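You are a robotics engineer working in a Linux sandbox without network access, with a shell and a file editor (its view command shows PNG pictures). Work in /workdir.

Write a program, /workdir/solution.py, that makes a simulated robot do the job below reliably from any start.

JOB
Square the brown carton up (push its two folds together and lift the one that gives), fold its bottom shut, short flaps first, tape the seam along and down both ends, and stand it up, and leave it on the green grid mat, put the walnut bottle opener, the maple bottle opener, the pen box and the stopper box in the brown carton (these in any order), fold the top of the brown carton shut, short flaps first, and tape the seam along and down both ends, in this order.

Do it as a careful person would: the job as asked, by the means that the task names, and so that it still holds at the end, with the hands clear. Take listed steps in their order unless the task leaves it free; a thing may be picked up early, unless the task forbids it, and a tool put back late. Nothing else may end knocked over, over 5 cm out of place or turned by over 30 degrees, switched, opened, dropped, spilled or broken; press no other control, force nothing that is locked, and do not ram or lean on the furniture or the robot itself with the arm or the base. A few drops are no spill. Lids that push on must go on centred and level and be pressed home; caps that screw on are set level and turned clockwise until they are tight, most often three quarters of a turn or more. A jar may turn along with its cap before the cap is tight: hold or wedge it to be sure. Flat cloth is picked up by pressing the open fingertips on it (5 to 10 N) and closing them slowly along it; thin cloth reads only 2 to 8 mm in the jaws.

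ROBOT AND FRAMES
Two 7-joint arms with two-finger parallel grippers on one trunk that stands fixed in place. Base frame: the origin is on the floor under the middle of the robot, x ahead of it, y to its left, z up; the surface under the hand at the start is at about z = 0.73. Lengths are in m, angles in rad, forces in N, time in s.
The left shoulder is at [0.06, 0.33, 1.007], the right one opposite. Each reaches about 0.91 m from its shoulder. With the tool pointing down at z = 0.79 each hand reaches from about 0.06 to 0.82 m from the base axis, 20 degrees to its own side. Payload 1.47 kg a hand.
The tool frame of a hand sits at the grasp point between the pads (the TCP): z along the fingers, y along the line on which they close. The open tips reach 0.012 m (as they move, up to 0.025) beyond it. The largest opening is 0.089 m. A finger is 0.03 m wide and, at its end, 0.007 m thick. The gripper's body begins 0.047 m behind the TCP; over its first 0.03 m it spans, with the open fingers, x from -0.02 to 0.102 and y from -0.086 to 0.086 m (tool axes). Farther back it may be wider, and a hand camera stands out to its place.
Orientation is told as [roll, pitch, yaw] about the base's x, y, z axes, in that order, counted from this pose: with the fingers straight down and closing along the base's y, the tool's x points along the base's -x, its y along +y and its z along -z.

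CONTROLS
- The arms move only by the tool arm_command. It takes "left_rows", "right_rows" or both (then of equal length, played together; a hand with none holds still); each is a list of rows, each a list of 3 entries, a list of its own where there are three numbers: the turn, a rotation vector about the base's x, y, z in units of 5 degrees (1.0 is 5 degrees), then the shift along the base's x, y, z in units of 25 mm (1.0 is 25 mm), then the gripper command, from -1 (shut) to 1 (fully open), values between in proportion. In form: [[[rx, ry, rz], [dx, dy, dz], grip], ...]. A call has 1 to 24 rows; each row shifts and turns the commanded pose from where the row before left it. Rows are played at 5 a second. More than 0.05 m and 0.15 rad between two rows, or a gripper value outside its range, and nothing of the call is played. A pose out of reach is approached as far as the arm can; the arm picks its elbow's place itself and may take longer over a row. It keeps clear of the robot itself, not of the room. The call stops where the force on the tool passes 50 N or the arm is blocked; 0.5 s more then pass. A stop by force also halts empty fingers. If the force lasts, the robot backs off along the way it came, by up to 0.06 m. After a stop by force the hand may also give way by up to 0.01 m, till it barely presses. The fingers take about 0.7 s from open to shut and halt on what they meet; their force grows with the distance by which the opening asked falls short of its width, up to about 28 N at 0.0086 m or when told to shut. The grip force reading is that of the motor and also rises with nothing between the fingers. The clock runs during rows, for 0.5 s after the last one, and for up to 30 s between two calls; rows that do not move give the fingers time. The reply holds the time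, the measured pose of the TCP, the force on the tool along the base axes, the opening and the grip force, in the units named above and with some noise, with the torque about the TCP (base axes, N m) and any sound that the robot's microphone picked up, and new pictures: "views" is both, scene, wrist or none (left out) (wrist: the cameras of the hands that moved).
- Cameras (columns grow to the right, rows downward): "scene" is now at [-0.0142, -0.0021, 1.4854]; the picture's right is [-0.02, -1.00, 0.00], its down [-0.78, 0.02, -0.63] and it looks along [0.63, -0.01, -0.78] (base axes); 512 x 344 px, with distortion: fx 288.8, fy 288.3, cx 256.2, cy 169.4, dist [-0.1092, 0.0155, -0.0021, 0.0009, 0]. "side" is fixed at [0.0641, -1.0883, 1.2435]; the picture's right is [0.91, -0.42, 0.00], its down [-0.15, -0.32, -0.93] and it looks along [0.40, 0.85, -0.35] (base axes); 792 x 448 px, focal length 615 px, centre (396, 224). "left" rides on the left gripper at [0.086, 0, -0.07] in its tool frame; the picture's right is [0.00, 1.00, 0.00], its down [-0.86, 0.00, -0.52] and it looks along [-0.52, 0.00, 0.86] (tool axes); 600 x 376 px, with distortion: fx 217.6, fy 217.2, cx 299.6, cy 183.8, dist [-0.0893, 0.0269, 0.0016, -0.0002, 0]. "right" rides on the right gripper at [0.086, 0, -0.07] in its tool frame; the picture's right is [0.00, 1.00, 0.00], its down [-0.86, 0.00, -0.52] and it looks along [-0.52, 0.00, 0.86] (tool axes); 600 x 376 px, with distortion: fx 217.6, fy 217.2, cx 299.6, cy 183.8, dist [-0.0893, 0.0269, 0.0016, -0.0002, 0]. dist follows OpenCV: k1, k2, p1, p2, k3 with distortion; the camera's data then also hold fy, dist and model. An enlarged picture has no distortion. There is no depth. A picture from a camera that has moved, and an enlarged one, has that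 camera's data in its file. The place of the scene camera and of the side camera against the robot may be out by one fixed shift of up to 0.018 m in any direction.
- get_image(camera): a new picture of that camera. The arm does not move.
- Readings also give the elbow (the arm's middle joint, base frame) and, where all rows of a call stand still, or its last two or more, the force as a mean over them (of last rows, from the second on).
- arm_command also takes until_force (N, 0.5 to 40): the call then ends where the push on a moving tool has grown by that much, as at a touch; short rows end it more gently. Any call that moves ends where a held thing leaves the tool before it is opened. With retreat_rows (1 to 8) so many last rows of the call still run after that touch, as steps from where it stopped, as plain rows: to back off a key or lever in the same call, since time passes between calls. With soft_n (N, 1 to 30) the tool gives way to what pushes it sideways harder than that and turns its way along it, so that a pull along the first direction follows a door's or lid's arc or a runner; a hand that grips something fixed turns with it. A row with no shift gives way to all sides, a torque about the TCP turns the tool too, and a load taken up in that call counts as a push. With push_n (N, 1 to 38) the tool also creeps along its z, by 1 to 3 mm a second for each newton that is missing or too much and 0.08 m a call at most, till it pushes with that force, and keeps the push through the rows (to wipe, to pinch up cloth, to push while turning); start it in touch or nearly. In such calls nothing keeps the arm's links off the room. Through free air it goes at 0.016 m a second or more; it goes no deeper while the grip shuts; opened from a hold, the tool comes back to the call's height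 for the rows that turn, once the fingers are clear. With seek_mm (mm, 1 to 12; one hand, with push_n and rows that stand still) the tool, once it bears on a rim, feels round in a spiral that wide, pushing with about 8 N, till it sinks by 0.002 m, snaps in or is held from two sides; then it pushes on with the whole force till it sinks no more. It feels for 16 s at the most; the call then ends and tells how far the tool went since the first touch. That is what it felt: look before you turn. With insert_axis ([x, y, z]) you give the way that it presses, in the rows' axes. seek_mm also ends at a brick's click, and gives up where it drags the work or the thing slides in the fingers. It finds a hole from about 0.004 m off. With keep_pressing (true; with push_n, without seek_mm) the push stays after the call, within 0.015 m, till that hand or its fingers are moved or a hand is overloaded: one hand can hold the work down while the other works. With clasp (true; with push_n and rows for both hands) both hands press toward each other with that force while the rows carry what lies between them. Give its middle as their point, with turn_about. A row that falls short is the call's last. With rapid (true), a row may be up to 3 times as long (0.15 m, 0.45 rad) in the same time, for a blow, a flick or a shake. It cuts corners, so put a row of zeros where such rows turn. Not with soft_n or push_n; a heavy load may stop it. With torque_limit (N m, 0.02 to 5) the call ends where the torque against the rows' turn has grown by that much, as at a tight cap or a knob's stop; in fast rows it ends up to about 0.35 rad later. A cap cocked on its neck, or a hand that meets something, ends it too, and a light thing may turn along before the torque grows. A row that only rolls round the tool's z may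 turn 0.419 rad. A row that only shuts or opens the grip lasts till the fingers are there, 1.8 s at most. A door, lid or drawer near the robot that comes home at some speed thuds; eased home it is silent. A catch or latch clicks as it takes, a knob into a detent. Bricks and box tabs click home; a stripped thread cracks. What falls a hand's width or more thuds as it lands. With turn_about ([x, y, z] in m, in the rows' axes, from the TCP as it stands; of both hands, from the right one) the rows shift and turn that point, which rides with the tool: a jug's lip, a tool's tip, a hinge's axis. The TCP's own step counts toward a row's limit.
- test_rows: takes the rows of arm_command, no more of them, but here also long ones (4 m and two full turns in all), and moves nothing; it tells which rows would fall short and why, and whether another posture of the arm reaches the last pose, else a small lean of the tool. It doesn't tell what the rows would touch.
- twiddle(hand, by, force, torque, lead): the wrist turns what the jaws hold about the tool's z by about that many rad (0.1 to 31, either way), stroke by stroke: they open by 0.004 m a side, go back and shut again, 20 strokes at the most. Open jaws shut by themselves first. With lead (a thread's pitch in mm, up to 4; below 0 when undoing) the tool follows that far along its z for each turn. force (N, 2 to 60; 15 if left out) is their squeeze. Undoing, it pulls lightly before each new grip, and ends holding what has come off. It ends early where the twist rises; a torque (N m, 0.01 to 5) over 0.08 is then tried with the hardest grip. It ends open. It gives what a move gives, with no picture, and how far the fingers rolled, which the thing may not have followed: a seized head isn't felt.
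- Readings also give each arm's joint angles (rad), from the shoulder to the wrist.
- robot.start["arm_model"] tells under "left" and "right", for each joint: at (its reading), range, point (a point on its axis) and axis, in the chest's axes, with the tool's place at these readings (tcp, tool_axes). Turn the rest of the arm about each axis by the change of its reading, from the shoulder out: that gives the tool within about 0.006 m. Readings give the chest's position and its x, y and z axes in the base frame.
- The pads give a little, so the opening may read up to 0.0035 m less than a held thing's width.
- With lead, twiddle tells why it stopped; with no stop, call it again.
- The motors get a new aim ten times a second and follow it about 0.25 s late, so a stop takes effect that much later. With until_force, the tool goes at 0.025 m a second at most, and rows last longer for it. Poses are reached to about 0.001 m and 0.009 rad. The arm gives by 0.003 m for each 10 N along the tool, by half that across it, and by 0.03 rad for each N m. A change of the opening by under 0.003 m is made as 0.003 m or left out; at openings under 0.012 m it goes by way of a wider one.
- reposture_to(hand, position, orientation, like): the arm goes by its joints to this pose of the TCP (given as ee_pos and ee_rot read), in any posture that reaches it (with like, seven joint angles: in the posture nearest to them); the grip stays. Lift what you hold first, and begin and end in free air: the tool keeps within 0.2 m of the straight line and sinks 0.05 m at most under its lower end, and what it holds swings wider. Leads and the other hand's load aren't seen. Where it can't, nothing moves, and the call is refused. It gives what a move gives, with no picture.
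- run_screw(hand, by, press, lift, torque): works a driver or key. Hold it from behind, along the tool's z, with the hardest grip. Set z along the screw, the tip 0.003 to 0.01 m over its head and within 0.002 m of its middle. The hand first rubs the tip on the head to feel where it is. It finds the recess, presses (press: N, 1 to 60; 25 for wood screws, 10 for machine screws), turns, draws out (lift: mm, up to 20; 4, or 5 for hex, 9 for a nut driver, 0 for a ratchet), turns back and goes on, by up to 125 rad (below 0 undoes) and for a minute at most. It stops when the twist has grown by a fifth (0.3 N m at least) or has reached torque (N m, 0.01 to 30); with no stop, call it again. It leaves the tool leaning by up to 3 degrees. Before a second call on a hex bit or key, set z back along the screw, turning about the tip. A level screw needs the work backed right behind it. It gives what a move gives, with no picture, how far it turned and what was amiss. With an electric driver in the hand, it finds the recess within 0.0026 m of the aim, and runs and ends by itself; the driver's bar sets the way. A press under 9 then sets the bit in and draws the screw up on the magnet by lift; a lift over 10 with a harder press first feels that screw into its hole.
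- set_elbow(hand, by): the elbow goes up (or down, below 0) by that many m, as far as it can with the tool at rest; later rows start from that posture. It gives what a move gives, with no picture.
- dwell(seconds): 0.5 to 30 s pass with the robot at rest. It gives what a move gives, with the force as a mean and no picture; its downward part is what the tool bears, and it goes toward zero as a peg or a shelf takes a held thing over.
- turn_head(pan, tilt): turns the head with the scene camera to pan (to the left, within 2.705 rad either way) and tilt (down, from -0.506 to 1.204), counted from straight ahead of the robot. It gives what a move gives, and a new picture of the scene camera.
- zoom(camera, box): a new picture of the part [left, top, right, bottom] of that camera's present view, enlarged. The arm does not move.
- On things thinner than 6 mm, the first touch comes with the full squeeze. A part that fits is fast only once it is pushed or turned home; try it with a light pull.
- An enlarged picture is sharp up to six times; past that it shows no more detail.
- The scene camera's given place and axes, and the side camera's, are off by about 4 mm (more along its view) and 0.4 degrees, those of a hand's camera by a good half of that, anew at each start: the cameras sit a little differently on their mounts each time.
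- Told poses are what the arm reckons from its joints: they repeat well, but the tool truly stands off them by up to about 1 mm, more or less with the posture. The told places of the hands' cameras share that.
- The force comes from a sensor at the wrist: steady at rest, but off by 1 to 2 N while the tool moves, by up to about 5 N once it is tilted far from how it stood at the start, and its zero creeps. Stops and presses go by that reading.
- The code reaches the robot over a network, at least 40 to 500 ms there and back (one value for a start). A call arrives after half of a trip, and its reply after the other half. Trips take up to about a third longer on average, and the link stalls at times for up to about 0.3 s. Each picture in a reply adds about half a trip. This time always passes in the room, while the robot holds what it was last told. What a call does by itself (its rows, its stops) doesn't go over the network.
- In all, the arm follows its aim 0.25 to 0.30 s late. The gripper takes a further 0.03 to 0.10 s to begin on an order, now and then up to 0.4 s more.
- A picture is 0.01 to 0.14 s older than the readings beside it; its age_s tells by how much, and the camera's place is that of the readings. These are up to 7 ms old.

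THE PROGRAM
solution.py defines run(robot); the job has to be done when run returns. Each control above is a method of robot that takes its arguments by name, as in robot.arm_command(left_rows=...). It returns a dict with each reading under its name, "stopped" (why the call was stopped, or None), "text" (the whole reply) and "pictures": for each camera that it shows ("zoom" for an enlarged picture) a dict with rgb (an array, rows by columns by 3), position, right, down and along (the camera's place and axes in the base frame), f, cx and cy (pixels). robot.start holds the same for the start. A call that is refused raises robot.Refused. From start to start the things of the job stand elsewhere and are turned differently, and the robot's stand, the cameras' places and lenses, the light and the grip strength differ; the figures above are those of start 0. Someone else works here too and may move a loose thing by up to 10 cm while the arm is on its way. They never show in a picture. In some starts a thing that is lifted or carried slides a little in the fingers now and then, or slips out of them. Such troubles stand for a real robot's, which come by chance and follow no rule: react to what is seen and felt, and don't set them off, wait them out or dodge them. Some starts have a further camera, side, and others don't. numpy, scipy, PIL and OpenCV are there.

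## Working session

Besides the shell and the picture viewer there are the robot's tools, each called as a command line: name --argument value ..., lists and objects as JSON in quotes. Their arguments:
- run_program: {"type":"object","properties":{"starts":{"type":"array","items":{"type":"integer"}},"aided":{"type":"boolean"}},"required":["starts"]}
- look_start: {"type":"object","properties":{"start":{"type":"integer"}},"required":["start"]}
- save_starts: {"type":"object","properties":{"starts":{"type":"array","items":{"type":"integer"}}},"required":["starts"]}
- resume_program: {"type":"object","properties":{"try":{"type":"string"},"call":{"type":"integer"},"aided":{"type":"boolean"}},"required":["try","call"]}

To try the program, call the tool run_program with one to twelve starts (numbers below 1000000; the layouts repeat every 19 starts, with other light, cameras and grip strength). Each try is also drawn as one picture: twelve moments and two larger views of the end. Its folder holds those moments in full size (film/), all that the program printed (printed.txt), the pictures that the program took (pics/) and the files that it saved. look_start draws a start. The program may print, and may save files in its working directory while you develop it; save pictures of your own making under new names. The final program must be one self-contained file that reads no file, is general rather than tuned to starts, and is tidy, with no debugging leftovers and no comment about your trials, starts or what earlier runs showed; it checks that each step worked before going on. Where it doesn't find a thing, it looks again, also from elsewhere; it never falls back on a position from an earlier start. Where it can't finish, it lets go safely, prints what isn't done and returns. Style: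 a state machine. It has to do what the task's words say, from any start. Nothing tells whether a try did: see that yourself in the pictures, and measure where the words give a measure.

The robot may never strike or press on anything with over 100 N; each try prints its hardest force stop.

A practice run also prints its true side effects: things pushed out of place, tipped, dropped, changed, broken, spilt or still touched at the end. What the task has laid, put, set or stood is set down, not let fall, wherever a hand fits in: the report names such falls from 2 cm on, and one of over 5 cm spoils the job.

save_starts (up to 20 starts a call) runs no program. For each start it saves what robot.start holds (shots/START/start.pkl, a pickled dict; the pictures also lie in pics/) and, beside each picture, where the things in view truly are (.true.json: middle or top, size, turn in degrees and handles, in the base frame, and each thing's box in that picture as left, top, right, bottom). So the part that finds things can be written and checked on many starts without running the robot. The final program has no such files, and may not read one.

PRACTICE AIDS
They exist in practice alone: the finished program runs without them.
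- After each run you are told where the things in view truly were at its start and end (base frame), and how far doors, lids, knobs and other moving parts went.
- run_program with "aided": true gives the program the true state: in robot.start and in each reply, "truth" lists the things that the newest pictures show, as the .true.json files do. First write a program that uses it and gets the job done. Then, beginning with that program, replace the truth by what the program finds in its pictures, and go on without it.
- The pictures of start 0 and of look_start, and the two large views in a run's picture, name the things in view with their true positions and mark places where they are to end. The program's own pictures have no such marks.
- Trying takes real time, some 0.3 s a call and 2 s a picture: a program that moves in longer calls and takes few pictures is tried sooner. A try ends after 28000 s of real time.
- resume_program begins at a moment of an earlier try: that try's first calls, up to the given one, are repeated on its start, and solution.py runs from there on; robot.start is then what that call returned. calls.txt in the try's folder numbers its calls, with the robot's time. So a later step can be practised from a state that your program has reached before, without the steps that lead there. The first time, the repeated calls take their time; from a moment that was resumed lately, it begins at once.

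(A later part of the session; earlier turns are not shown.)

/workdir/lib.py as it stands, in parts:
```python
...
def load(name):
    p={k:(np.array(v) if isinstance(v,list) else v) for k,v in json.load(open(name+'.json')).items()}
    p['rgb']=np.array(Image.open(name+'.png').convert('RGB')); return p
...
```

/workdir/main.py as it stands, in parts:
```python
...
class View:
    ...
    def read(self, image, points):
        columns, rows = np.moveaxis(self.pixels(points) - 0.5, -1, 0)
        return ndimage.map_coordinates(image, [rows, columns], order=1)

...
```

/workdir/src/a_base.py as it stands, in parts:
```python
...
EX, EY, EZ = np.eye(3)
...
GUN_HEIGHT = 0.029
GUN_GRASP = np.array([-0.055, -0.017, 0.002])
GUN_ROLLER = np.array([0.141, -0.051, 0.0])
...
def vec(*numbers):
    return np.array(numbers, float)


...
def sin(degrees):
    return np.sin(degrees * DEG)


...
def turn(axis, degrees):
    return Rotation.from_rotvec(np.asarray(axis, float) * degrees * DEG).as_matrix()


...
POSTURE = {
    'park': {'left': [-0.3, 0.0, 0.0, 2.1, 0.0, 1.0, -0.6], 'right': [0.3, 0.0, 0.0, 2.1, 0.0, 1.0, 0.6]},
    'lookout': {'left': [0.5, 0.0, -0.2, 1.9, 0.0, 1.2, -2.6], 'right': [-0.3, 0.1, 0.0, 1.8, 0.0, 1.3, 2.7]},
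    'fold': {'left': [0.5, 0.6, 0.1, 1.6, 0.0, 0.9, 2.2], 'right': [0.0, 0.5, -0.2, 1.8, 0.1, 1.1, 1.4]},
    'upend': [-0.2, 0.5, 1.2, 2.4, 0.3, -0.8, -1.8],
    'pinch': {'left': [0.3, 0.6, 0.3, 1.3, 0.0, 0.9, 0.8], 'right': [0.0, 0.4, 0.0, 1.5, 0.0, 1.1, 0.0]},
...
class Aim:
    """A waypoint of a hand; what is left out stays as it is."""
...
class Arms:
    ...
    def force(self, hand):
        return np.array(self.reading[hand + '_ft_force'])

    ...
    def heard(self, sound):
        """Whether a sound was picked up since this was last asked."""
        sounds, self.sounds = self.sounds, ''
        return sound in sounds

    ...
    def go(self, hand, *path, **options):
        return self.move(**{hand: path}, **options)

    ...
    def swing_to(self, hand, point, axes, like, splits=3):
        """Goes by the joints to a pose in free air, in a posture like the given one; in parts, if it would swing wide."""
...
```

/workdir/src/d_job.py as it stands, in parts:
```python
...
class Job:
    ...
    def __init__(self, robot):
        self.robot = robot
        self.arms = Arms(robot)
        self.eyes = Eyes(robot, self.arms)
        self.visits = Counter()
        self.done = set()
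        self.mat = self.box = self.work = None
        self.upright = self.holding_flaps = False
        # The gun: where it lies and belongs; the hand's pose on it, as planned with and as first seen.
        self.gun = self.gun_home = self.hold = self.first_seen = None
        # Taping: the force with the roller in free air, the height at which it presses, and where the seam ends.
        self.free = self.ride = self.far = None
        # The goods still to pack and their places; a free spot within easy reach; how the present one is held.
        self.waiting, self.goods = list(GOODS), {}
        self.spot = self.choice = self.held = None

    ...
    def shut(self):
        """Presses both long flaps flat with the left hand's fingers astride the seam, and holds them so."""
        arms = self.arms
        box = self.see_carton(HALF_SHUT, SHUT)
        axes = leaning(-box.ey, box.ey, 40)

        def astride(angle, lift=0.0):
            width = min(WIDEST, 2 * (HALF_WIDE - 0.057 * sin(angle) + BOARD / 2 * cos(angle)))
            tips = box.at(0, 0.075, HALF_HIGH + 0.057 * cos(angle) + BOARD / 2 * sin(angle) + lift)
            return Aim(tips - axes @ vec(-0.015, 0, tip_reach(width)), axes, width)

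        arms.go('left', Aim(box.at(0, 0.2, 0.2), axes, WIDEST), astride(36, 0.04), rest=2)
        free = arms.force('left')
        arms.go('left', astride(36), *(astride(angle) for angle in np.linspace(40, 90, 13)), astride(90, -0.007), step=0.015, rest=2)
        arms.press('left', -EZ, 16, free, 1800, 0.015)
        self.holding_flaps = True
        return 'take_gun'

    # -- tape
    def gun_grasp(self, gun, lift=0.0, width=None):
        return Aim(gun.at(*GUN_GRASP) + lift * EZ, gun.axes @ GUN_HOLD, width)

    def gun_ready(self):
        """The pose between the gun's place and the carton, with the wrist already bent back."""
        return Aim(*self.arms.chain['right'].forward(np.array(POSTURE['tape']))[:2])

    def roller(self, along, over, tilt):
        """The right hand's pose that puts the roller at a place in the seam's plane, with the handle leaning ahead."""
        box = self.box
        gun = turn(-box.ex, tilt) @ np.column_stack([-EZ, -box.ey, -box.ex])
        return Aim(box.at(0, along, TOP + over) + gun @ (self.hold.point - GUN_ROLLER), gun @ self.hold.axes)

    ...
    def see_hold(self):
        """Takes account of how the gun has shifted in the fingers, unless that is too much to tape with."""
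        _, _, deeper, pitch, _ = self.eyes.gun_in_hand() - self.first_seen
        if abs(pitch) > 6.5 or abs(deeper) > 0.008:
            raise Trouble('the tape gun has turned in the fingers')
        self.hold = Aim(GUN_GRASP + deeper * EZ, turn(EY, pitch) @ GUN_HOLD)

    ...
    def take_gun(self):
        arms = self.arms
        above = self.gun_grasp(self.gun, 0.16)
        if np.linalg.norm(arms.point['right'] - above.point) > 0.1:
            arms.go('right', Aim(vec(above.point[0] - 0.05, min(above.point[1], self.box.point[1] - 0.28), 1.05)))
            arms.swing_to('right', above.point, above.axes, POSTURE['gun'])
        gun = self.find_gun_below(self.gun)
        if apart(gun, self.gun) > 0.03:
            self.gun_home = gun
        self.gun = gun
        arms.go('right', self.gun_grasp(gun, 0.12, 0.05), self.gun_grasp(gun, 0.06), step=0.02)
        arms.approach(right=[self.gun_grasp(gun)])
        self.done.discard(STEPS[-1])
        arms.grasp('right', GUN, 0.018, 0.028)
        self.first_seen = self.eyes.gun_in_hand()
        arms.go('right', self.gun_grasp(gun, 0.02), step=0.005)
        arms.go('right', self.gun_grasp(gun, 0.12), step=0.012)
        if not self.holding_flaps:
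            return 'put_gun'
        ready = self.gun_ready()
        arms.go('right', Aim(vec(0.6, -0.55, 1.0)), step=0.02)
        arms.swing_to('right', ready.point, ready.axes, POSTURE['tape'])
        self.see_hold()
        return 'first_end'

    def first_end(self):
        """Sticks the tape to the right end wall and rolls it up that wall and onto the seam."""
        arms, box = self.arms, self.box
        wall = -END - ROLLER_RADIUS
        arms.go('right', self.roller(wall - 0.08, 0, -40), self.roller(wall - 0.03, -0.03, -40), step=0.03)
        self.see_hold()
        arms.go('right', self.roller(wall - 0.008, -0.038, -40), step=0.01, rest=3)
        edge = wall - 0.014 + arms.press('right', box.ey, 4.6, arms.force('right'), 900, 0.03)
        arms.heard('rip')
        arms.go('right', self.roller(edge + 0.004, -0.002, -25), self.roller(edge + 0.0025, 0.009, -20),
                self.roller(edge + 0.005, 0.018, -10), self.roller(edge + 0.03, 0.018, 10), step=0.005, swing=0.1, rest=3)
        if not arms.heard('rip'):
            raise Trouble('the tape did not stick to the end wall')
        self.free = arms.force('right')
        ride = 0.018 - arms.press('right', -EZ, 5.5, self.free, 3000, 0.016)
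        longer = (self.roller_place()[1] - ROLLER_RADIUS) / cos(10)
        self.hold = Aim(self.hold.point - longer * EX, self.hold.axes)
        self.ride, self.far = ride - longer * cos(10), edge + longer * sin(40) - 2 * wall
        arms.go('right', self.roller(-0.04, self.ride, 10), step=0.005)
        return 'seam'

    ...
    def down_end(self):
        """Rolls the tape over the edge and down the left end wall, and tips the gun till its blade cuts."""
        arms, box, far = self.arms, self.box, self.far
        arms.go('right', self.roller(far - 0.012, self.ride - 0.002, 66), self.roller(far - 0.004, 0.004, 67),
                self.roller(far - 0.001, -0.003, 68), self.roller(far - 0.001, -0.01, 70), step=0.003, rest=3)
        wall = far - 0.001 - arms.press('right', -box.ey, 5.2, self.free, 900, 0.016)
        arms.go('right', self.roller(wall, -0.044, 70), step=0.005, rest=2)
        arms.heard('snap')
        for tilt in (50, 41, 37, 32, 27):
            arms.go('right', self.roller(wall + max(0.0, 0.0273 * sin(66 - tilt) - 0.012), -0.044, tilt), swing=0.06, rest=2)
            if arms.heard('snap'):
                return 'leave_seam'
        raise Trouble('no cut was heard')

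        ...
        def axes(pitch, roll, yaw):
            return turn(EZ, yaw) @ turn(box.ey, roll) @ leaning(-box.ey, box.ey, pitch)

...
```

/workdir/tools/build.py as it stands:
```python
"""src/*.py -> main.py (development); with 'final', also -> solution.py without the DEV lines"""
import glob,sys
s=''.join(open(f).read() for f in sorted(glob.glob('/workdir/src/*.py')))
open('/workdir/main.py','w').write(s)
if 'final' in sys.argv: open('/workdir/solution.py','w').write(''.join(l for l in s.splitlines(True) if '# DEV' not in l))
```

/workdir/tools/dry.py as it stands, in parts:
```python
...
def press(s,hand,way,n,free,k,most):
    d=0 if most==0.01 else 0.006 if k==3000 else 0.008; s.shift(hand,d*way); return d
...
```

```bash
cd /workdir && tools/py - <<'E'
import pickle,glob,numpy as np,main,dev
for f in sorted(glob.glob('/workdir/runs/054*/m*_seam.pkl')):
    if 'leave' in f: continue
    j=pickle.load(open(f,'rb'))['job']; print(f[-28:],j['hold'].point,j['ride'],j['far'],main.END+0.012)
E
sed -n 1,60p tools/dry.py
```

```text
ns/054_start29/m138_seam.pkl [-0.0554 -0.017   0.0011] 0.010189714118891198 0.12580544050273756 0.1256
ns/054_start29/m437_seam.pkl [-0.059  -0.017   0.0009] 0.009128255158781915 0.12764834245087783 0.1256
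ns/054_start32/m145_seam.pkl [-0.0542 -0.017   0.002 ] 0.01176523685430599 0.12601252474029395 0.1256
ns/054_start32/m414_seam.pkl [-0.0547 -0.017   0.0019] 0.011358790628562047 0.12933975207995105 0.1256
"""kinematic dry run with min-norm tracking: spare reach and joint limits per state"""
import warnings; warnings.simplefilter('ignore'); import sys,json,os; sys.path.insert(0,'/workdir/tools')
from layouts import things
from plan import *
from dev import tplace
import dev
class Fake:
    class Refused(Exception): pass
    def __init__(s,S,T):
        s.start=S; s.r={k:v for k,v in S.items() if k!='pictures'}; s.r.update(stopped=None,text='heard: rip snap',truth=list(T.values())); s.pose={h:(np.array(S[h+'_ee_pos']),HAND_DOWN) for h in HANDS}; s.q={h:np.array(S[h+'_joint angles']) for h in HANDS}; s.bad={}; s.state=''; s.n=0
    def where(s):
        fr=sys._getframe(1)
        while not isinstance(fr.f_locals.get('self'),M.Job): fr=fr.f_back
        return fr
    def note(s,k,v):
        fr=s.where(); J=fr.f_locals['self']; k=f"{s.state}{(J.waiting+['end'])[0][:3] if s.state in('stow','pick','fetch') else '^'*J.upright}:{fr.f_lineno} {k}"; s.bad[k]=min(s.bad.get(k,9),v)
    def put(s,h,p,R,seed=None):
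        s.pose[h]=p,R; sp=REACH-np.linalg.norm(p-WRIST*R[:,2]-CH[h].points[1])
        if sp<0.008: s.note(h[0]+'reach',sp)
        q=track(h,[Aim(p,R)],s.q[h],0.03)[-1] if seed is None else CH[h].solve(p,R,np.array(seed),ease=False)
        if q is None:
            if sp>0.008: s.note(h[0]+'STALL',0)
        else:
            s.q[h]=q; m=np.minimum(q-CH[h].low,CH[h].high-q)
            if m.min()<0.02: s.note(h[0]+f'J{m.argmin()+1}',m.min())
        s.r[h+'_ee_pos']=p; s.r[h+'_ee_rot']=Rotation.from_matrix(R@HAND_DOWN).as_euler('xyz'); s.r[h+'_joint angles']=s.q[h]
    def arm_command(s,**k):
        fr=s.where(); J=fr.f_locals['self']
        for h in HANDS:
            p,R=s.pose[h]; rows=k.get(h+'_rows',[])
            for i,(t,d,g) in enumerate(rows):
                assert np.linalg.norm(d)<=2.0001 and np.linalg.norm(t)*5*DEG<=0.1501,(fr.f_lineno,t,d)
                p=p+np.array(d)*0.025; R=turn(t,5)@R
                if i%2==1 or i==len(rows)-1: s.put(h,p,R)
                s.r[h+'_gripper_width']=max((g+1)/2*WIDEST,{'left':0.04 if s.state in('pick','stow','fetch') else 0.003,'right':0.022 if s.state in('take_gun','first_end','seam','last_end','down_end','leave_seam','put_gun') else 0.003}[h])
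            out=unit((s.pose[h][0]-s.pose[HANDS[h=='left']][0])); s.r[h+'_ft_force']=out*(s.n if s.state=='turn_over' else 0)
        s.n+=3*(s.state=='turn_over'); guard=False; f=sys._getframe(1)
        while f: guard|=f.f_code.co_name=='approach'; f=f.f_back
        s.r['stopped']='touch' if k.get('until_force',5)!=5 and not guard else None
        return dict(s.r)
    def reposture_to(s,hand,position,orientation,like):
        s.swings=getattr(s,'swings',0)+1; q0=s.q[hand]; s.put(hand,np.array(position),Rotation.from_euler('xyz',orientation).as_matrix()@HAND_DOWN,like); s.r['stopped']=None
        p=np.array([CH[hand].forward(q0+(s.q[hand]-q0)*k)[0] for k in np.linspace(0,1,11)]); a,b=p[0],p[-1]
        t=np.clip((p-a)@(b-a)/((b-a)@(b-a)+1e-9),0,1); d=np.linalg.norm(p-a-t[:,None]*(b-a),axis=1).max(); sink=min(a[2],b[2])-p[:,2].min()
        J=s.where().f_locals['self']; b=J.box
        if b is not None:
            lie=b.point[2]<0.74; top=(0.745 if s.state in('make_room','square') else 0.87) if lie else b.point[2]+(0.05 if s.state in('take_gun','put_gun','turn_over','finish','check_tape') and not(s.state=='turn_over' and J.upright) else 0.124)
            half=vec(0.125,0.2) if lie else vec(0.08,0.16 if b.shear<80 else 0.115); worst=9
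            for k in np.linspace(0,1,15):
                t,R=CH[hand].forward(q0+(s.q[hand]-q0)*k)[:2]
                parts=[(0,0.04,0.015,0.012),(0,-0.04,0.015,0.012),(0,0.06,-0.055,0.025),(0,-0.06,-0.055,0.025),(0,0,-0.1,0.06),(0.085,0,-0.08,0.035),(0,0,-0.2,0.06)]
                if hand in J.arms.loads: parts+=[(-0.196,0.034,0,0.03),(-0.09,0,0,0.06),(0.1,0,0,0.015)] if hand=='right' else[(0.075,0,0.02,0.02),(-0.075,0,0.02,0.02)]
                for x in parts:
                    w=t+R@x[:3]; o=np.r_[np.abs(b.local(w)[:2])-half,w[2]-top]; worst=min(worst,np.linalg.norm(np.maximum(o,0))-x[3],w[2]-x[3]-0.77)
            if worst<0.025: s.note(hand[0]+'CLOSE',worst)
        if d>0.2: s.note(hand[0]+'swing',0.2-d)
        if sink>0.05: s.note(hand[0]+'sink',0.05-sink)
        return dict(s.r)
def press(s,hand,way,n,free,k,most):
    d=0 if most==0.01 else 0.006 if k==3000 else 0.008; s.shift(hand,d*way); return d
```

```bash
cd /workdir && python3 - <<'E'
import re
def sub(f,a,b,n=1):
    s=open(f).read(); assert s.count(a)>=1,(f,a); assert n==0 or s.count(a)==n,(a,s.count(a)); open(f,'w').write(s.replace(a,b))
sub('src/a_base.py','np.array([-0.055, -0.017, 0.002])','np.array([-0.0605, -0.017, 0.003])')
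J='src/d_job.py'
sub(J,"""        # Taping: the force with the roller in free air, the height at which it presses, and where the seam ends.
        self.free = self.ride = self.far = None
""","""        # Taping: each hand's force in free air, the height at which the roller presses, and where the seam ends.
        self.free = {}
        self.ride = self.far = None
""")
sub(J,"""        free = arms.force('left')
        arms.go('left', astride(36), *(astride(angle) for angle in np.linspace(40, 90, 13)), astride(90, -0.007), step=0.015, rest=2)
        arms.press('left', -EZ, 16, free, 1800, 0.015)
        self.holding_flaps = True
        return 'take_gun'
""","""        self.free['left'] = arms.force('left')
        arms.go('left', astride(36), *(astride(angle) for angle in np.linspace(40, 90, 13)), astride(90, -0.007), step=0.015, rest=2)
        self.press_flaps()
        self.holding_flaps = True
        return 'take_gun'

    def press_flaps(self):
        self.arms.press('left', -EZ, 17, self.free['left'], 1800, 0.015)
""")
sub(J,"""        if np.linalg.norm(arms.point['right'] - above.point) > 0.1:
            arms.go('right', Aim(vec(above.point[0] - 0.05, min(above.point[1], self.box.point[1] - 0.28), 1.05)))
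            arms.swing_to('right', above.point, above.axes, POSTURE['gun'])
""","""        arms.go('right', Aim(vec(above.point[0] - 0.05, min(above.point[1], self.box.point[1] - 0.28), 1.05)))
        arms.swing_to('right', above.point, above.axes, POSTURE['gun'])
""")
sub(J,"""        arms.go('right', self.gun_grasp(gun, 0.12), step=0.012)
        if not self.holding_flaps:
            return 'put_gun'
        ready = self.gun_ready()
        arms.go('right', Aim(vec(0.6, -0.55, 1.0)), step=0.02)
""","""        arms.go('right', self.gun_grasp(gun, 0.12), step=0.01)
        if not self.holding_flaps:
            return 'put_gun'
        # The gun's weight twists it in the fingers most while the hand points down, so the hand leans before it speeds up.
        arms.go('right', Aim(vec(0.6, -0.55, 1.02), turn(EY, -35) @ arms.axes['right']), step=0.01, swing=0.04)
        ready = self.gun_ready()
""")
sub(J,"""        self.see_hold()
        arms.go('right', self.roller(wall - 0.008, -0.038, -40), step=0.01, rest=3)
        edge = wall - 0.014 + arms.press('right', box.ey, 4.6, arms.force('right'), 900, 0.03)
        arms.heard('rip')
""","""        self.see_hold()
        self.press_flaps()
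        arms.go('right', self.roller(wall - 0.008, -0.038, -40), step=0.01, rest=3)
        arms.heard('rip')
        edge = wall - 0.014 + arms.press('right', box.ey, 4.8, arms.force('right'), 900, 0.03)
""")
sub(J,"self.free = arms.force('right')","self.free['right'] = arms.force('right')")
sub(J,", self.free, ",", self.free['right'], ",0)
sub(J,"max(0.0, 0.0273 * sin(66 - tilt) - 0.012)","max(0.0015, 0.0273 * sin(66 - tilt) - 0.012)")
E
python3 tools/build.py && python3 tools/dry.py 2>&1 | tail -25
```

```text
0 [ 0.55 -0.15] 37 [] 
1 [ 0.55 -0.15] 37 [] 
2 [ 0.596 -0.192] 40 ['drag', 'fetch sto'] square:1034 lreach -0.003; square:1039 lreach 0.006; square:1067 lreach -0.008; upend:1096 lreach 0.003; upend:1098 lreach 0.005; last_end:1301 lreach 0.006; leave_seam:1327 lreach 0.007; picksto:1474 lreach 0.005; picksto:1475 lreach 0.005; picksto:1479 lreach 0.005; stowsto:1533 lreach 0.006; stowsto:1494 lreach 0.006; stowsto:1495 lreach 0.006; stowsto:1498 lreach 0.007; stowsto:1539 lreach 0.006
3 [ 0.55 -0.15] 40 ['drag'] 
4 [ 0.55 -0.1 ] 39 [] 
5 [ 0.55 -0.15] 37 [] 
6 [ 0.55 -0.15] 40 ['fetch sto'] 
7 [ 0.596 -0.15 ] 38 ['drag'] 
8 [ 0.55 -0.15] 38 [] 
9 [ 0.55  -0.179] 38 ['drag'] 
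10 [ 0.528 -0.1  ] 40 ['drag'] 
11 [ 0.55 -0.1 ] 40 [] picksto:1467 lreach 0.005
12 [ 0.55 -0.17] 41 ['fetch sto'] 
13 [ 0.55 -0.15] 39 ['fetch sto'] 
14 [ 0.55 -0.15] 38 ['drag'] 
15 [ 0.55 -0.15] 39 ['fetch sto'] 
16 [ 0.55 -0.15] 41 ['drag', 'fetch sto'] pickpen:1467 lreach 0.006
17 [ 0.55  -0.165] 37 [] 
18 [ 0.596 -0.15 ] 39 ['fetch pen'] 
```

run_program --starts '[59,45,50,52,54,56]' --aided true

```text
start 59: the program ran to its end; ended at 827 s after 353 calls; force stops 0; side effects: none; picture: runs/057_start59/film.png
truly, at the start (base frame, m): brown carton middle [0.638, -0.185, 0.732], turned -90.0 degrees; green grid mat top [0.638, -0.26, 0.73], turned -90.0 degrees; walnut bottle opener middle [0.573, 0.005, 0.741], turned -90.0 degrees; brown carton inside top [0.596, -0.185, 0.808], turned -90.0 degrees; maple bottle opener middle [0.601, 0.136, 0.741], turned 178.0 degrees; pen box middle [0.745, 0.128, 0.743], turned 96.0 degrees; stopper box middle [0.705, -0.003, 0.749], turned 33.0 degrees; brown carton back bottom flap middle [0.552, -0.335, 0.741], turned to 0.0 degrees (shut 90.0, open 0.0); brown carton right bottom flap middle [0.556, -0.37, 0.734], turned to -0.0 degrees (shut 90.0, open 0.0); brown carton front bottom flap middle [0.552, -0.185, 0.732], turned to 0.0 degrees (shut 90.0, open 0.0); brown carton back wall middle [0.638, -0.335, 0.741], turned to 178.0 degrees (shut 90.0, open 0.0); brown carton left bottom flap middle [0.556, -0.15, 0.738], turned to 0.0 degrees (shut 90.0, open 0.0); brown carton right wall middle [0.638, -0.37, 0.734], turned to 2.0 degrees (shut 90.0, open 0.0); brown carton left wall middle [0.638, -0.15, 0.738], turned to 2.0 degrees (shut 90.0, open 0.0); brown carton back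 top flap middle [0.724, -0.335, 0.741], turned to 0.0 degrees (shut 90.0, open 0.0); brown carton right top flap middle [0.72, -0.37, 0.734], turned to -0.0 degrees (shut 90.0, open 0.0)
truly, at the end (base frame, m): brown carton middle [0.661, -0.177, 0.78], turned -78.0 degrees; green grid mat top [0.638, -0.26, 0.73], turned -90.0 degrees; walnut bottle opener middle [0.583, -0.235, 0.77], turned -162.0 degrees; brown carton inside top [0.586, -0.193, 0.738], turned -78.0 degrees; maple bottle opener middle [0.583, -0.235, 0.748], turned -159.0 degrees; pen box middle [0.577, -0.22, 0.794], turned 18.0 degrees; stopper box middle [0.607, -0.135, 0.756], turned -72.0 degrees
truly, parts that move: brown carton back bottom flap turns from 90 (shut) to 0 (open) degrees: 0 at the start, -14.3 to 90.3 on the way, 90 at the end; brown carton right bottom flap turns from 90 (shut) to 0 (open) degrees: -0 at the start, -0.1 to 90.2 on the way, 89.7 at the end; brown carton front bottom flap turns from 90 (shut) to 0 (open) degrees: 0 at the start, 0 to 90.3 on the way, 90 at the end; brown carton back wall turns from 90 (shut) to 0 (open) degrees: 178 at the start, 45 to 178 on the way, 90.3 at the end; brown carton left bottom flap turns from 90 (shut) to 0 (open) degrees: 0 at the start, -0.4 to 90 on the way, 89.7 at the end; brown carton right wall turns from 90 (shut) to 0 (open) degrees: 2 at the start, 2 to 135 on the way, 89.7 at the end; brown carton left wall turns from 90 (shut) to 0 (open) degrees: 2 at the start, 2 to 135 on the way, 89.7 at the end; brown carton back top flap turns from 90 (shut) to 0 (open) degrees: 0 at the start, -2 to 90.3 on the way, 90.2 at the end
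0:survey 11:find_things 16:make_room 25:make_room 26:square 46:upend 55:overfold 64:short_flaps 73:long_flaps 81:shut 86:take_gun 101:first_end 119:seam 125:last_end 131:down_end 137:leave_seam 142:put_gun 150:check_tape 158:turn_over 174:pick 181:stow 192:pick 199:fetch 205:pick 212:stow 224:pick 231:stow 242:pick 249:stow 261:short_flaps 270:long_flaps 278:shut 283:take_gun 296:first_end 313:seam 319:last_end 324:down_end 329:leave_seam 334:put_gun 342:check_tape 351:finish !! The job is done.
real 803

start 45: the program ran to its end; ended at 807 s after 357 calls; force stops 0; side effects: none; picture: runs/057_start45/film.png
truly, at the start (base frame, m): brown carton middle [0.656, -0.108, 0.732], turned -74.0 degrees; green grid mat top [0.638, -0.11, 0.73], turned -90.0 degrees; walnut bottle opener middle [0.553, 0.14, 0.741], turned -100.0 degrees; brown carton inside top [0.616, -0.119, 0.808], turned -74.0 degrees; maple bottle opener middle [0.493, 0.262, 0.741], turned -4.0 degrees; pen box middle [0.696, 0.325, 0.743], turned -122.0 degrees; stopper box middle [0.732, 0.174, 0.749], turned -133.0 degrees; brown carton back bottom flap middle [0.615, -0.276, 0.741], turned to 0.0 degrees (shut 90.0, open 0.0); brown carton back wall middle [0.698, -0.251, 0.741], turned to 178.0 degrees (shut 90.0, open 0.0); brown carton right bottom flap middle [0.629, -0.308, 0.734], turned to -0.0 degrees (shut 90.0, open 0.0); brown carton front bottom flap middle [0.573, -0.132, 0.732], turned to 0.0 degrees (shut 90.0, open 0.0); brown carton left bottom flap middle [0.567, -0.097, 0.738], turned to 0.0 degrees (shut 90.0, open 0.0); brown carton back top flap middle [0.781, -0.227, 0.741], turned to 0.0 degrees (shut 90.0, open 0.0); brown carton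 left wall middle [0.646, -0.074, 0.738], turned to 2.0 degrees (shut 90.0, open 0.0); brown carton right top flap middle [0.787, -0.262, 0.734], turned to -0.0 degrees (shut 90.0, open 0.0); red tape gun middle [0.651, -0.436, 0.759], turned -17.0 degrees
truly, at the end (base frame, m): brown carton middle [0.662, -0.131, 0.78], turned -77.0 degrees; green grid mat top [0.638, -0.11, 0.73], turned -90.0 degrees; walnut bottle opener middle [0.582, -0.184, 0.77], turned -159.0 degrees; brown carton inside top [0.587, -0.149, 0.738], turned -77.0 degrees; maple bottle opener middle [0.58, -0.192, 0.748], turned 19.0 degrees; pen box middle [0.578, -0.172, 0.793], turned -159.0 degrees; stopper box middle [0.603, -0.097, 0.756], turned -69.0 degrees
truly, parts that move: brown carton back bottom flap turns from 90 (shut) to 0 (open) degrees: 0 at the start, -14.5 to 90.3 on the way, 90 at the end; brown carton back wall turns from 90 (shut) to 0 (open) degrees: 178 at the start, 45.8 to 178 on the way, 90.3 at the end; brown carton right bottom flap turns from 90 (shut) to 0 (open) degrees: -0 at the start, -0.6 to 91.7 on the way, 89.7 at the end; brown carton front bottom flap turns from 90 (shut) to 0 (open) degrees: 0 at the start, 0 to 90.3 on the way, 90 at the end; brown carton left bottom flap turns from 90 (shut) to 0 (open) degrees: 0 at the start, -0.5 to 90.8 on the way, 89.7 at the end; brown carton back top flap turns from 90 (shut) to 0 (open) degrees: 0 at the start, -2.2 to 90.3 on the way, 90.2 at the end; brown carton left wall turns from 90 (shut) to 0 (open) degrees: 2 at the start, 2 to 134.2 on the way, 89.7 at the end; brown carton right top flap turns from 90 (shut) to 0 (open) degrees: -0 at the start, -0 to 91 on the way, 89.9 at the end
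0:survey 11:find_things 16:make_room 25:make_room 26:square 46:upend 55:overfold 64:short_flaps 73:long_flaps 81:shut 86:take_gun 99:first_end 117:seam 123:last_end 128:down_end 133:leave_seam 138:put_gun 146:check_tape 154:turn_over 170:pick 177:stow 188:pick 195:stow 207:pick 214:stow !! stow: the walnut bottle opener met something on its way down
222:review_goods 223:fetch 229:pick 236:stow 247:pick 254:stow 266:short_flaps 275:long_flaps 283:shut 287:take_gun 300:first_end 318:seam 324:last_end 329:down_end 333:leave_seam 338:put_gun 346:check_tape 355:finish !! The job is done.
real 803

start 50: the program ran to its end; ended at 842 s after 352 calls; force stops 0; side effects: none; picture: runs/057_start50/film.png
truly, at the start (base frame, m): brown carton middle [0.538, -0.185, 0.732], turned -90.0 degrees; green grid mat top [0.538, -0.26, 0.73], turned -90.0 degrees; walnut bottle opener middle [0.473, 0.005, 0.741], turned -90.0 degrees; brown carton inside top [0.496, -0.185, 0.808], turned -90.0 degrees; maple bottle opener middle [0.477, 0.143, 0.741], turned 144.0 degrees; pen box middle [0.603, 0.055, 0.743], turned -180.0 degrees; stopper box middle [0.738, 0.028, 0.749], turned -173.0 degrees; brown carton back bottom flap middle [0.452, -0.335, 0.741], turned to 0.0 degrees (shut 90.0, open 0.0); brown carton front bottom flap middle [0.452, -0.185, 0.732], turned to 0.0 degrees (shut 90.0, open 0.0); brown carton left bottom flap middle [0.456, -0.15, 0.738], turned to 0.0 degrees (shut 90.0, open 0.0); brown carton right bottom flap middle [0.456, -0.37, 0.734], turned to -0.0 degrees (shut 90.0, open 0.0); brown carton back wall middle [0.538, -0.335, 0.741], turned to 178.0 degrees (shut 90.0, open 0.0); brown carton left wall middle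 [0.538, -0.15, 0.738], turned to 2.0 degrees (shut 90.0, open 0.0); brown carton right wall middle [0.538, -0.37, 0.734], turned to 2.0 degrees (shut 90.0, open 0.0); brown carton left top flap middle [0.62, -0.15, 0.738], turned to 0.0 degrees (shut 90.0, open 0.0); brown carton back top flap middle [0.624, -0.335, 0.741], turned to 0.0 degrees (shut 90.0, open 0.0)
truly, at the end (base frame, m): brown carton middle [0.618, -0.154, 0.78], turned -78.0 degrees; green grid mat top [0.538, -0.26, 0.73], turned -90.0 degrees; walnut bottle opener middle [0.542, -0.213, 0.77], turned -161.0 degrees; brown carton inside top [0.543, -0.17, 0.738], turned -78.0 degrees; maple bottle opener middle [0.542, -0.218, 0.748], turned 22.0 degrees; pen box middle [0.536, -0.198, 0.794], turned -160.0 degrees; stopper box middle [0.56, -0.118, 0.756], turned 107.0 degrees; red tape gun middle [0.56, -0.574, 0.759], turned 6.0 degrees; catcher bottom middle [0.588, 0.577, 0.762], turned -90.0 degrees; notched catcher side middle [0.588, 0.625, 0.766], turned -90.0 degrees; notched catcher side middle [0.588, 0.673, 0.766], turned -90.0 degrees
truly, parts that move: brown carton back bottom flap turns from 90 (shut) to 0 (open) degrees: 0 at the start, -14.2 to 90.3 on the way, 90 at the end; brown carton front bottom flap turns from 90 (shut) to 0 (open) degrees: 0 at the start, 0 to 90.3 on the way, 90 at the end; brown carton left bottom flap turns from 90 (shut) to 0 (open) degrees: 0 at the start, -0.2 to 90 on the way, 89.7 at the end; brown carton right bottom flap turns from 90 (shut) to 0 (open) degrees: -0 at the start, -0.2 to 90.4 on the way, 89.7 at the end; brown carton back wall turns from 90 (shut) to 0 (open) degrees: 178 at the start, 45 to 178 on the way, 90.2 at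 the end; brown carton left wall turns from 90 (shut) to 0 (open) degrees: 2 at the start, 2 to 135 on the way, 89.8 at the end; brown carton right wall turns from 90 (shut) to 0 (open) degrees: 2 at the start, 2 to 135 on the way, 89.8 at the end; brown carton left top flap turns from 90 (shut) to 0 (open) degrees: 0 at the start, -1.4 to 91.5 on the way, 89.9 at the end
0:survey 11:find_things 16:make_room 17:square 37:upend 46:overfold 55:short_flaps 64:long_flaps 72:shut 77:take_gun 92:first_end 109:seam 115:last_end 121:down_end 127:leave_seam 133:put_gun 141:check_tape 149:turn_over 165:pick 172:stow 183:pick 190:fetch 196:pick 203:stow 215:pick 222:stow 237:pick 244:stow 256:short_flaps 265:long_flaps 273:shut 278:take_gun 291:first_end 309:seam 315:last_end 320:down_end 325:leave_seam 331:put_gun 341:check_tape 350:finish !! The job is done.
real 812

start 52: the program ran to its end; ended at 919 s after 365 calls; force stops 0; side effects: none; picture: runs/057_start52/film.png
truly, at the start (base frame, m): green grid mat top [0.538, -0.21, 0.73], turned -90.0 degrees; walnut bottle opener middle [0.539, 0.045, 0.741], turned -98.0 degrees; brown carton inside top [0.544, -0.156, 0.808], turned -87.0 degrees; maple bottle opener middle [0.526, 0.178, 0.741], turned 73.0 degrees; pen box middle [0.702, 0.049, 0.743], turned -106.0 degrees; stopper box middle [0.723, 0.208, 0.749], turned 49.0 degrees; catcher bottom middle [0.588, 0.627, 0.762], turned -90.0 degrees; notched catcher side middle [0.588, 0.675, 0.766], turned -90.0 degrees; notched catcher side middle [0.588, 0.723, 0.766], turned -90.0 degrees; panel rack middle [0.588, 0.675, 0.743], turned -90.0 degrees; brown carton back bottom flap middle [0.506, -0.308, 0.741], turned to 0.0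 degrees (shut 90.0, open 0.0); brown carton right bottom flap middle [0.512, -0.343, 0.734], turned to -0.0 degrees (shut 90.0, open 0.0); brown carton front bottom flap middle [0.5, -0.158, 0.732], turned to 0.0 degrees (shut 90.0, open 0.0); brown carton back wall middle [0.592, -0.304, 0.741], turned to 178.0 degrees (shut 90.0, open 0.0); brown carton left bottom flap middle [0.502, -0.123, 0.738], turned to 0.0 degrees (shut 90.0, open 0.0); brown carton left wall middle [0.584, -0.119, 0.738], turned to 2.0 degrees (shut 90.0, open 0.0)
truly, at the end (base frame, m): brown carton middle [0.623, -0.136, 0.78], turned -79.0 degrees; green grid mat top [0.538, -0.21, 0.73], turned -90.0 degrees; walnut bottle opener middle [0.546, -0.192, 0.77], turned -162.0 degrees; brown carton inside top [0.548, -0.15, 0.738], turned -79.0 degrees; maple bottle opener middle [0.547, -0.194, 0.748], turned 21.0 degrees; pen box middle [0.541, -0.179, 0.794], turned -163.0 degrees; stopper box middle [0.568, -0.095, 0.756], turned 108.0 degrees; red tape gun middle [0.571, -0.5, 0.759], turned 30.0 degrees; catcher bottom middle [0.588, 0.627, 0.762], turned -90.0 degrees
truly, parts that move: brown carton back bottom flap turns from 90 (shut) to 0 (open) degrees: 0 at the start, -14.8 to 90.3 on the way, 90 at the end; brown carton right bottom flap turns from 90 (shut) to 0 (open) degrees: -0 at the start, -0.3 to 91.2 on the way, 89.7 at the end; brown carton front bottom flap turns from 90 (shut) to 0 (open) degrees: 0 at the start, 0 to 90.3 on the way, 90 at the end; brown carton back wall turns from 90 (shut) to 0 (open) degrees: 178 at the start, 45 to 178 on the way, 90.3 at the end; brown carton left bottom flap turns from 90 (shut) to 0 (open) degrees: 0 at the start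, -0.1 to 91.1 on the way, 89.7 at the end; brown carton left wall turns from 90 (shut) to 0 (open) degrees: 2 at the start, 2 to 135 on the way, 89.7 at the end; brown carton back top flap turns from 90 (shut) to 0 (open) degrees: 0 at the start, -1.6 to 90.3 on the way, 90.2 at the end; brown carton left top flap turns from 90 (shut) to 0 (open) degrees: 0 at the start, -1.4 to 91.3 on the way, 89.9 at the end
0:survey 12:find_things 17:make_room 27:make_room 28:square 48:upend 57:overfold 65:short_flaps 74:long_flaps 82:shut 87:take_gun 100:first_end 118:seam 123:last_end 128:down_end 133:leave_seam 138:put_gun 146:check_tape 154:turn_over 170:pick 177:stow 188:pick 195:stow 207:pick 214:stow 225:pick !! pick: the pen box slipped out of the left hand
233:review_goods 237:review_carton 241:pick 248:stow 260:short_flaps 269:long_flaps 277:shut 282:take_gun 295:first_end 312:seam 317:last_end 322:down_end 327:leave_seam !! leave_seam: the tape gun slipped out of the right hand
332:leave_seam 333:review_gun 336:take_gun 346:put_gun 354:check_tape 363:finish !! The job is done.
real 827

start 54: the program ran to its end; ended at 920 s after 361 calls; force stops 0; side effects: none; picture: runs/057_start54/film.png
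truly, at the start (base frame, m): brown carton middle [0.514, -0.198, 0.732], turned -82.0 degrees; green grid mat top [0.538, -0.16, 0.73], turned -90.0 degrees; walnut bottle opener middle [0.45, 0.081, 0.741], turned -125.0 degrees; brown carton inside top [0.472, -0.203, 0.808], turned -82.0 degrees; maple bottle opener middle [0.536, 0.315, 0.741], turned 5.0 degrees; pen box middle [0.73, 0.128, 0.743], turned -8.0 degrees; stopper box middle [0.844, 0.06, 0.749], turned 179.0 degrees; brown carton back top flap middle [0.619, -0.335, 0.741], turned to 0.0 degrees (shut 90.0, open 0.0); brown carton back wall middle [0.533, -0.346, 0.741], turned to 178.0 degrees (shut 90.0, open 0.0); brown carton front top flap middle [0.599, -0.186, 0.732], turned to 0.0 degrees (shut 90.0, open 0.0); brown carton left top flap middle [0.591, -0.152, 0.738], turned to 0.0 degrees (shut 90.0, open 0.0); brown carton left wall middle [0.509, -0.163, 0.738], turned to 2.0 degrees (shut 90.0, open 0.0); brown carton right wall middle [0.538, -0.381, 0.734], turned to 2.0 degrees (shut 90.0, open 0.0); brown carton back bottom flap middle [0.448, -0.357, 0.741], turned to 0.0 degrees (shut 90.0, open 0.0); brown carton front bottom flap middle [0.428, -0.209, 0.732], turned to 0.0 degrees (shut 90.0, open 0.0); brown carton left bottom flap middle [0.427, -0.174, 0.738], turned to 0.0 degrees (shut 90.0, open 0.0)
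truly, at the end (base frame, m): brown carton middle [0.615, -0.132, 0.78], turned -78.0 degrees; green grid mat top [0.538, -0.16, 0.73], turned -90.0 degrees; walnut bottle opener middle [0.538, -0.19, 0.77], turned -161.0 degrees; brown carton inside top [0.54, -0.148, 0.738], turned -78.0 degrees; maple bottle opener middle [0.539, -0.192, 0.748], turned 22.0 degrees; pen box middle [0.533, -0.174, 0.794], turned 18.0 degrees; stopper box middle [0.564, -0.09, 0.756], turned 109.0 degrees; red tape gun middle [0.559, -0.503, 0.759], turned -16.0 degrees
truly, parts that move: brown carton back top flap turns from 90 (shut) to 0 (open) degrees: 0 at the start, -1.9 to 90.3 on the way, 90.2 at the end; brown carton back wall turns from 90 (shut) to 0 (open) degrees: 178 at the start, 45 to 178 on the way, 90.2 at the end; brown carton front top flap turns from 90 (shut) to 0 (open) degrees: 0 at the start, -1.5 to 90.3 on the way, 90.2 at the end; brown carton left top flap turns from 90 (shut) to 0 (open) degrees: 0 at the start, -1.4 to 90 on the way, 89.9 at the end; brown carton left wall turns from 90 (shut) to 0 (open) degrees: 2 at the start, 2 to 135 on the way, 89.8 at the end; brown carton right wall turns from 90 (shut) to 0 (open) degrees: 2 at the start, 2 to 135 on the way, 89.8 at the end; brown carton back bottom flap turns from 90 (shut) to 0 (open) degrees: 0 at the start, -14.5 to 90.3 on the way, 90 at the end; brown carton front bottom flap turns from 90 (shut) to 0 (open) degrees: 0 at the start, 0 to 90.3 on the way, 90 at the end
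0:survey 13:find_things 18:make_room 26:make_room 27:square 47:upend 57:overfold 65:short_flaps 74:long_flaps 82:shut 87:take_gun 102:first_end 117:seam 122:last_end 127:down_end 133:leave_seam 138:put_gun 146:check_tape 154:turn_over 170:pick 177:stow 188:pick 195:fetch !! fetch: the stopper box slipped out of the left hand
199:review_goods 203:review_carton 207:pick 214:stow 226:pick 233:stow 244:pick 251:stow 263:short_flaps 272:long_flaps 280:shut 284:take_gun 301:first_end 319:seam 324:last_end 329:down_end 335:leave_seam 340:put_gun 350:check_tape 359:finish !! The job is done.
real 854

start 56: the program ran to its end; ended at 760 s after 348 calls; force stops 0; side effects: none; picture: runs/057_start56/film.png
truly, at the start (base frame, m): brown carton middle [0.569, -0.18, 0.732], turned -88.0 degrees; green grid mat top [0.638, -0.16, 0.73], turned -90.0 degrees; walnut bottle opener middle [0.507, 0.111, 0.741], turned -171.0 degrees; brown carton inside top [0.527, -0.182, 0.808], turned -88.0 degrees; maple bottle opener middle [0.622, 0.179, 0.741], turned 17.0 degrees; pen box middle [0.778, 0.112, 0.743], turned 176.0 degrees; stopper box middle [0.52, 0.267, 0.749], turned -86.0 degrees; brown carton back bottom flap middle [0.49, -0.334, 0.741], turned to 0.0 degrees (shut 90.0, open 0.0); brown carton front bottom flap middle [0.483, -0.184, 0.732], turned to 0.0 degrees (shut 90.0, open 0.0); brown carton left bottom flap middle [0.486, -0.149, 0.738], turned to 0.0 degrees (shut 90.0, open 0.0); brown carton left wall middle [0.568, -0.145, 0.738], turned to 2.0 degrees (shut 90.0, open 0.0); brown carton back wall middle [0.576, -0.33, 0.741], turned to 178.0 degrees (shut 90.0, open 0.0); brown carton left top flap middle [0.65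, -0.142, 0.738], turned to 0.0 degrees (shut 90.0, open 0.0); brown carton front top flap middle [0.656, -0.177, 0.732], turned to 0.0 degrees (shut 90.0, open 0.0); brown carton back top flap middle [0.662, -0.326, 0.741], turned to 0.0 degrees (shut 90.0, open 0.0)
truly, at the end (base frame, m): brown carton middle [0.668, -0.133, 0.78], turned -77.0 degrees; green grid mat top [0.638, -0.16, 0.73], turned -90.0 degrees; walnut bottle opener middle [0.591, -0.191, 0.77], turned -159.0 degrees; brown carton inside top [0.593, -0.149, 0.738], turned -77.0 degrees; maple bottle opener middle [0.592, -0.195, 0.748], turned 24.0 degrees; pen box middle [0.585, -0.177, 0.794], turned -161.0 degrees; stopper box middle [0.617, -0.092, 0.756], turned -71.0 degrees
truly, parts that move: brown carton back bottom flap turns from 90 (shut) to 0 (open) degrees: 0 at the start, -14.4 to 90.3 on the way, 90 at the end; brown carton front bottom flap turns from 90 (shut) to 0 (open) degrees: 0 at the start, 0 to 90.3 on the way, 90 at the end; brown carton left bottom flap turns from 90 (shut) to 0 (open) degrees: 0 at the start, -0.5 to 90.6 on the way, 89.7 at the end; brown carton left wall turns from 90 (shut) to 0 (open) degrees: 2 at the start, 2 to 135 on the way, 89.7 at the end; brown carton back wall turns from 90 (shut) to 0 (open) degrees: 178 at the start, 45 to 178 on the way, 90.3 at the end; brown carton left top flap turns from 90 (shut) to 0 (open) degrees: 0 at the start, -1.4 to 90 on the way, 89.9 at the end; brown carton front top flap turns from 90 (shut) to 0 (open) degrees: 0 at the start, -1.4 to 90.3 on the way, 90.2 at the end; brown carton back top flap turns from 90 (shut) to 0 (open) degrees: 0 at the start, -1.7 to 90.3 on the way, 90.2 at the end
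0:survey 11:find_things 16:make_room 17:square 37:upend 47:overfold 56:short_flaps 65:long_flaps 73:shut 78:take_gun 93:first_end 110:seam 117:last_end 122:down_end 128:leave_seam 133:put_gun 141:check_tape 149:turn_over 165:pick 172:stow 183:pick 190:stow 202:pick 209:stow 220:pick 227:fetch 233:pick 240:stow 252:short_flaps 261:long_flaps 269:shut 274:take_gun 289:first_end 305:seam 312:last_end 317:down_end 323:leave_seam 329:put_gun 337:check_tape 346:finish !! The job is done.
real 762
```

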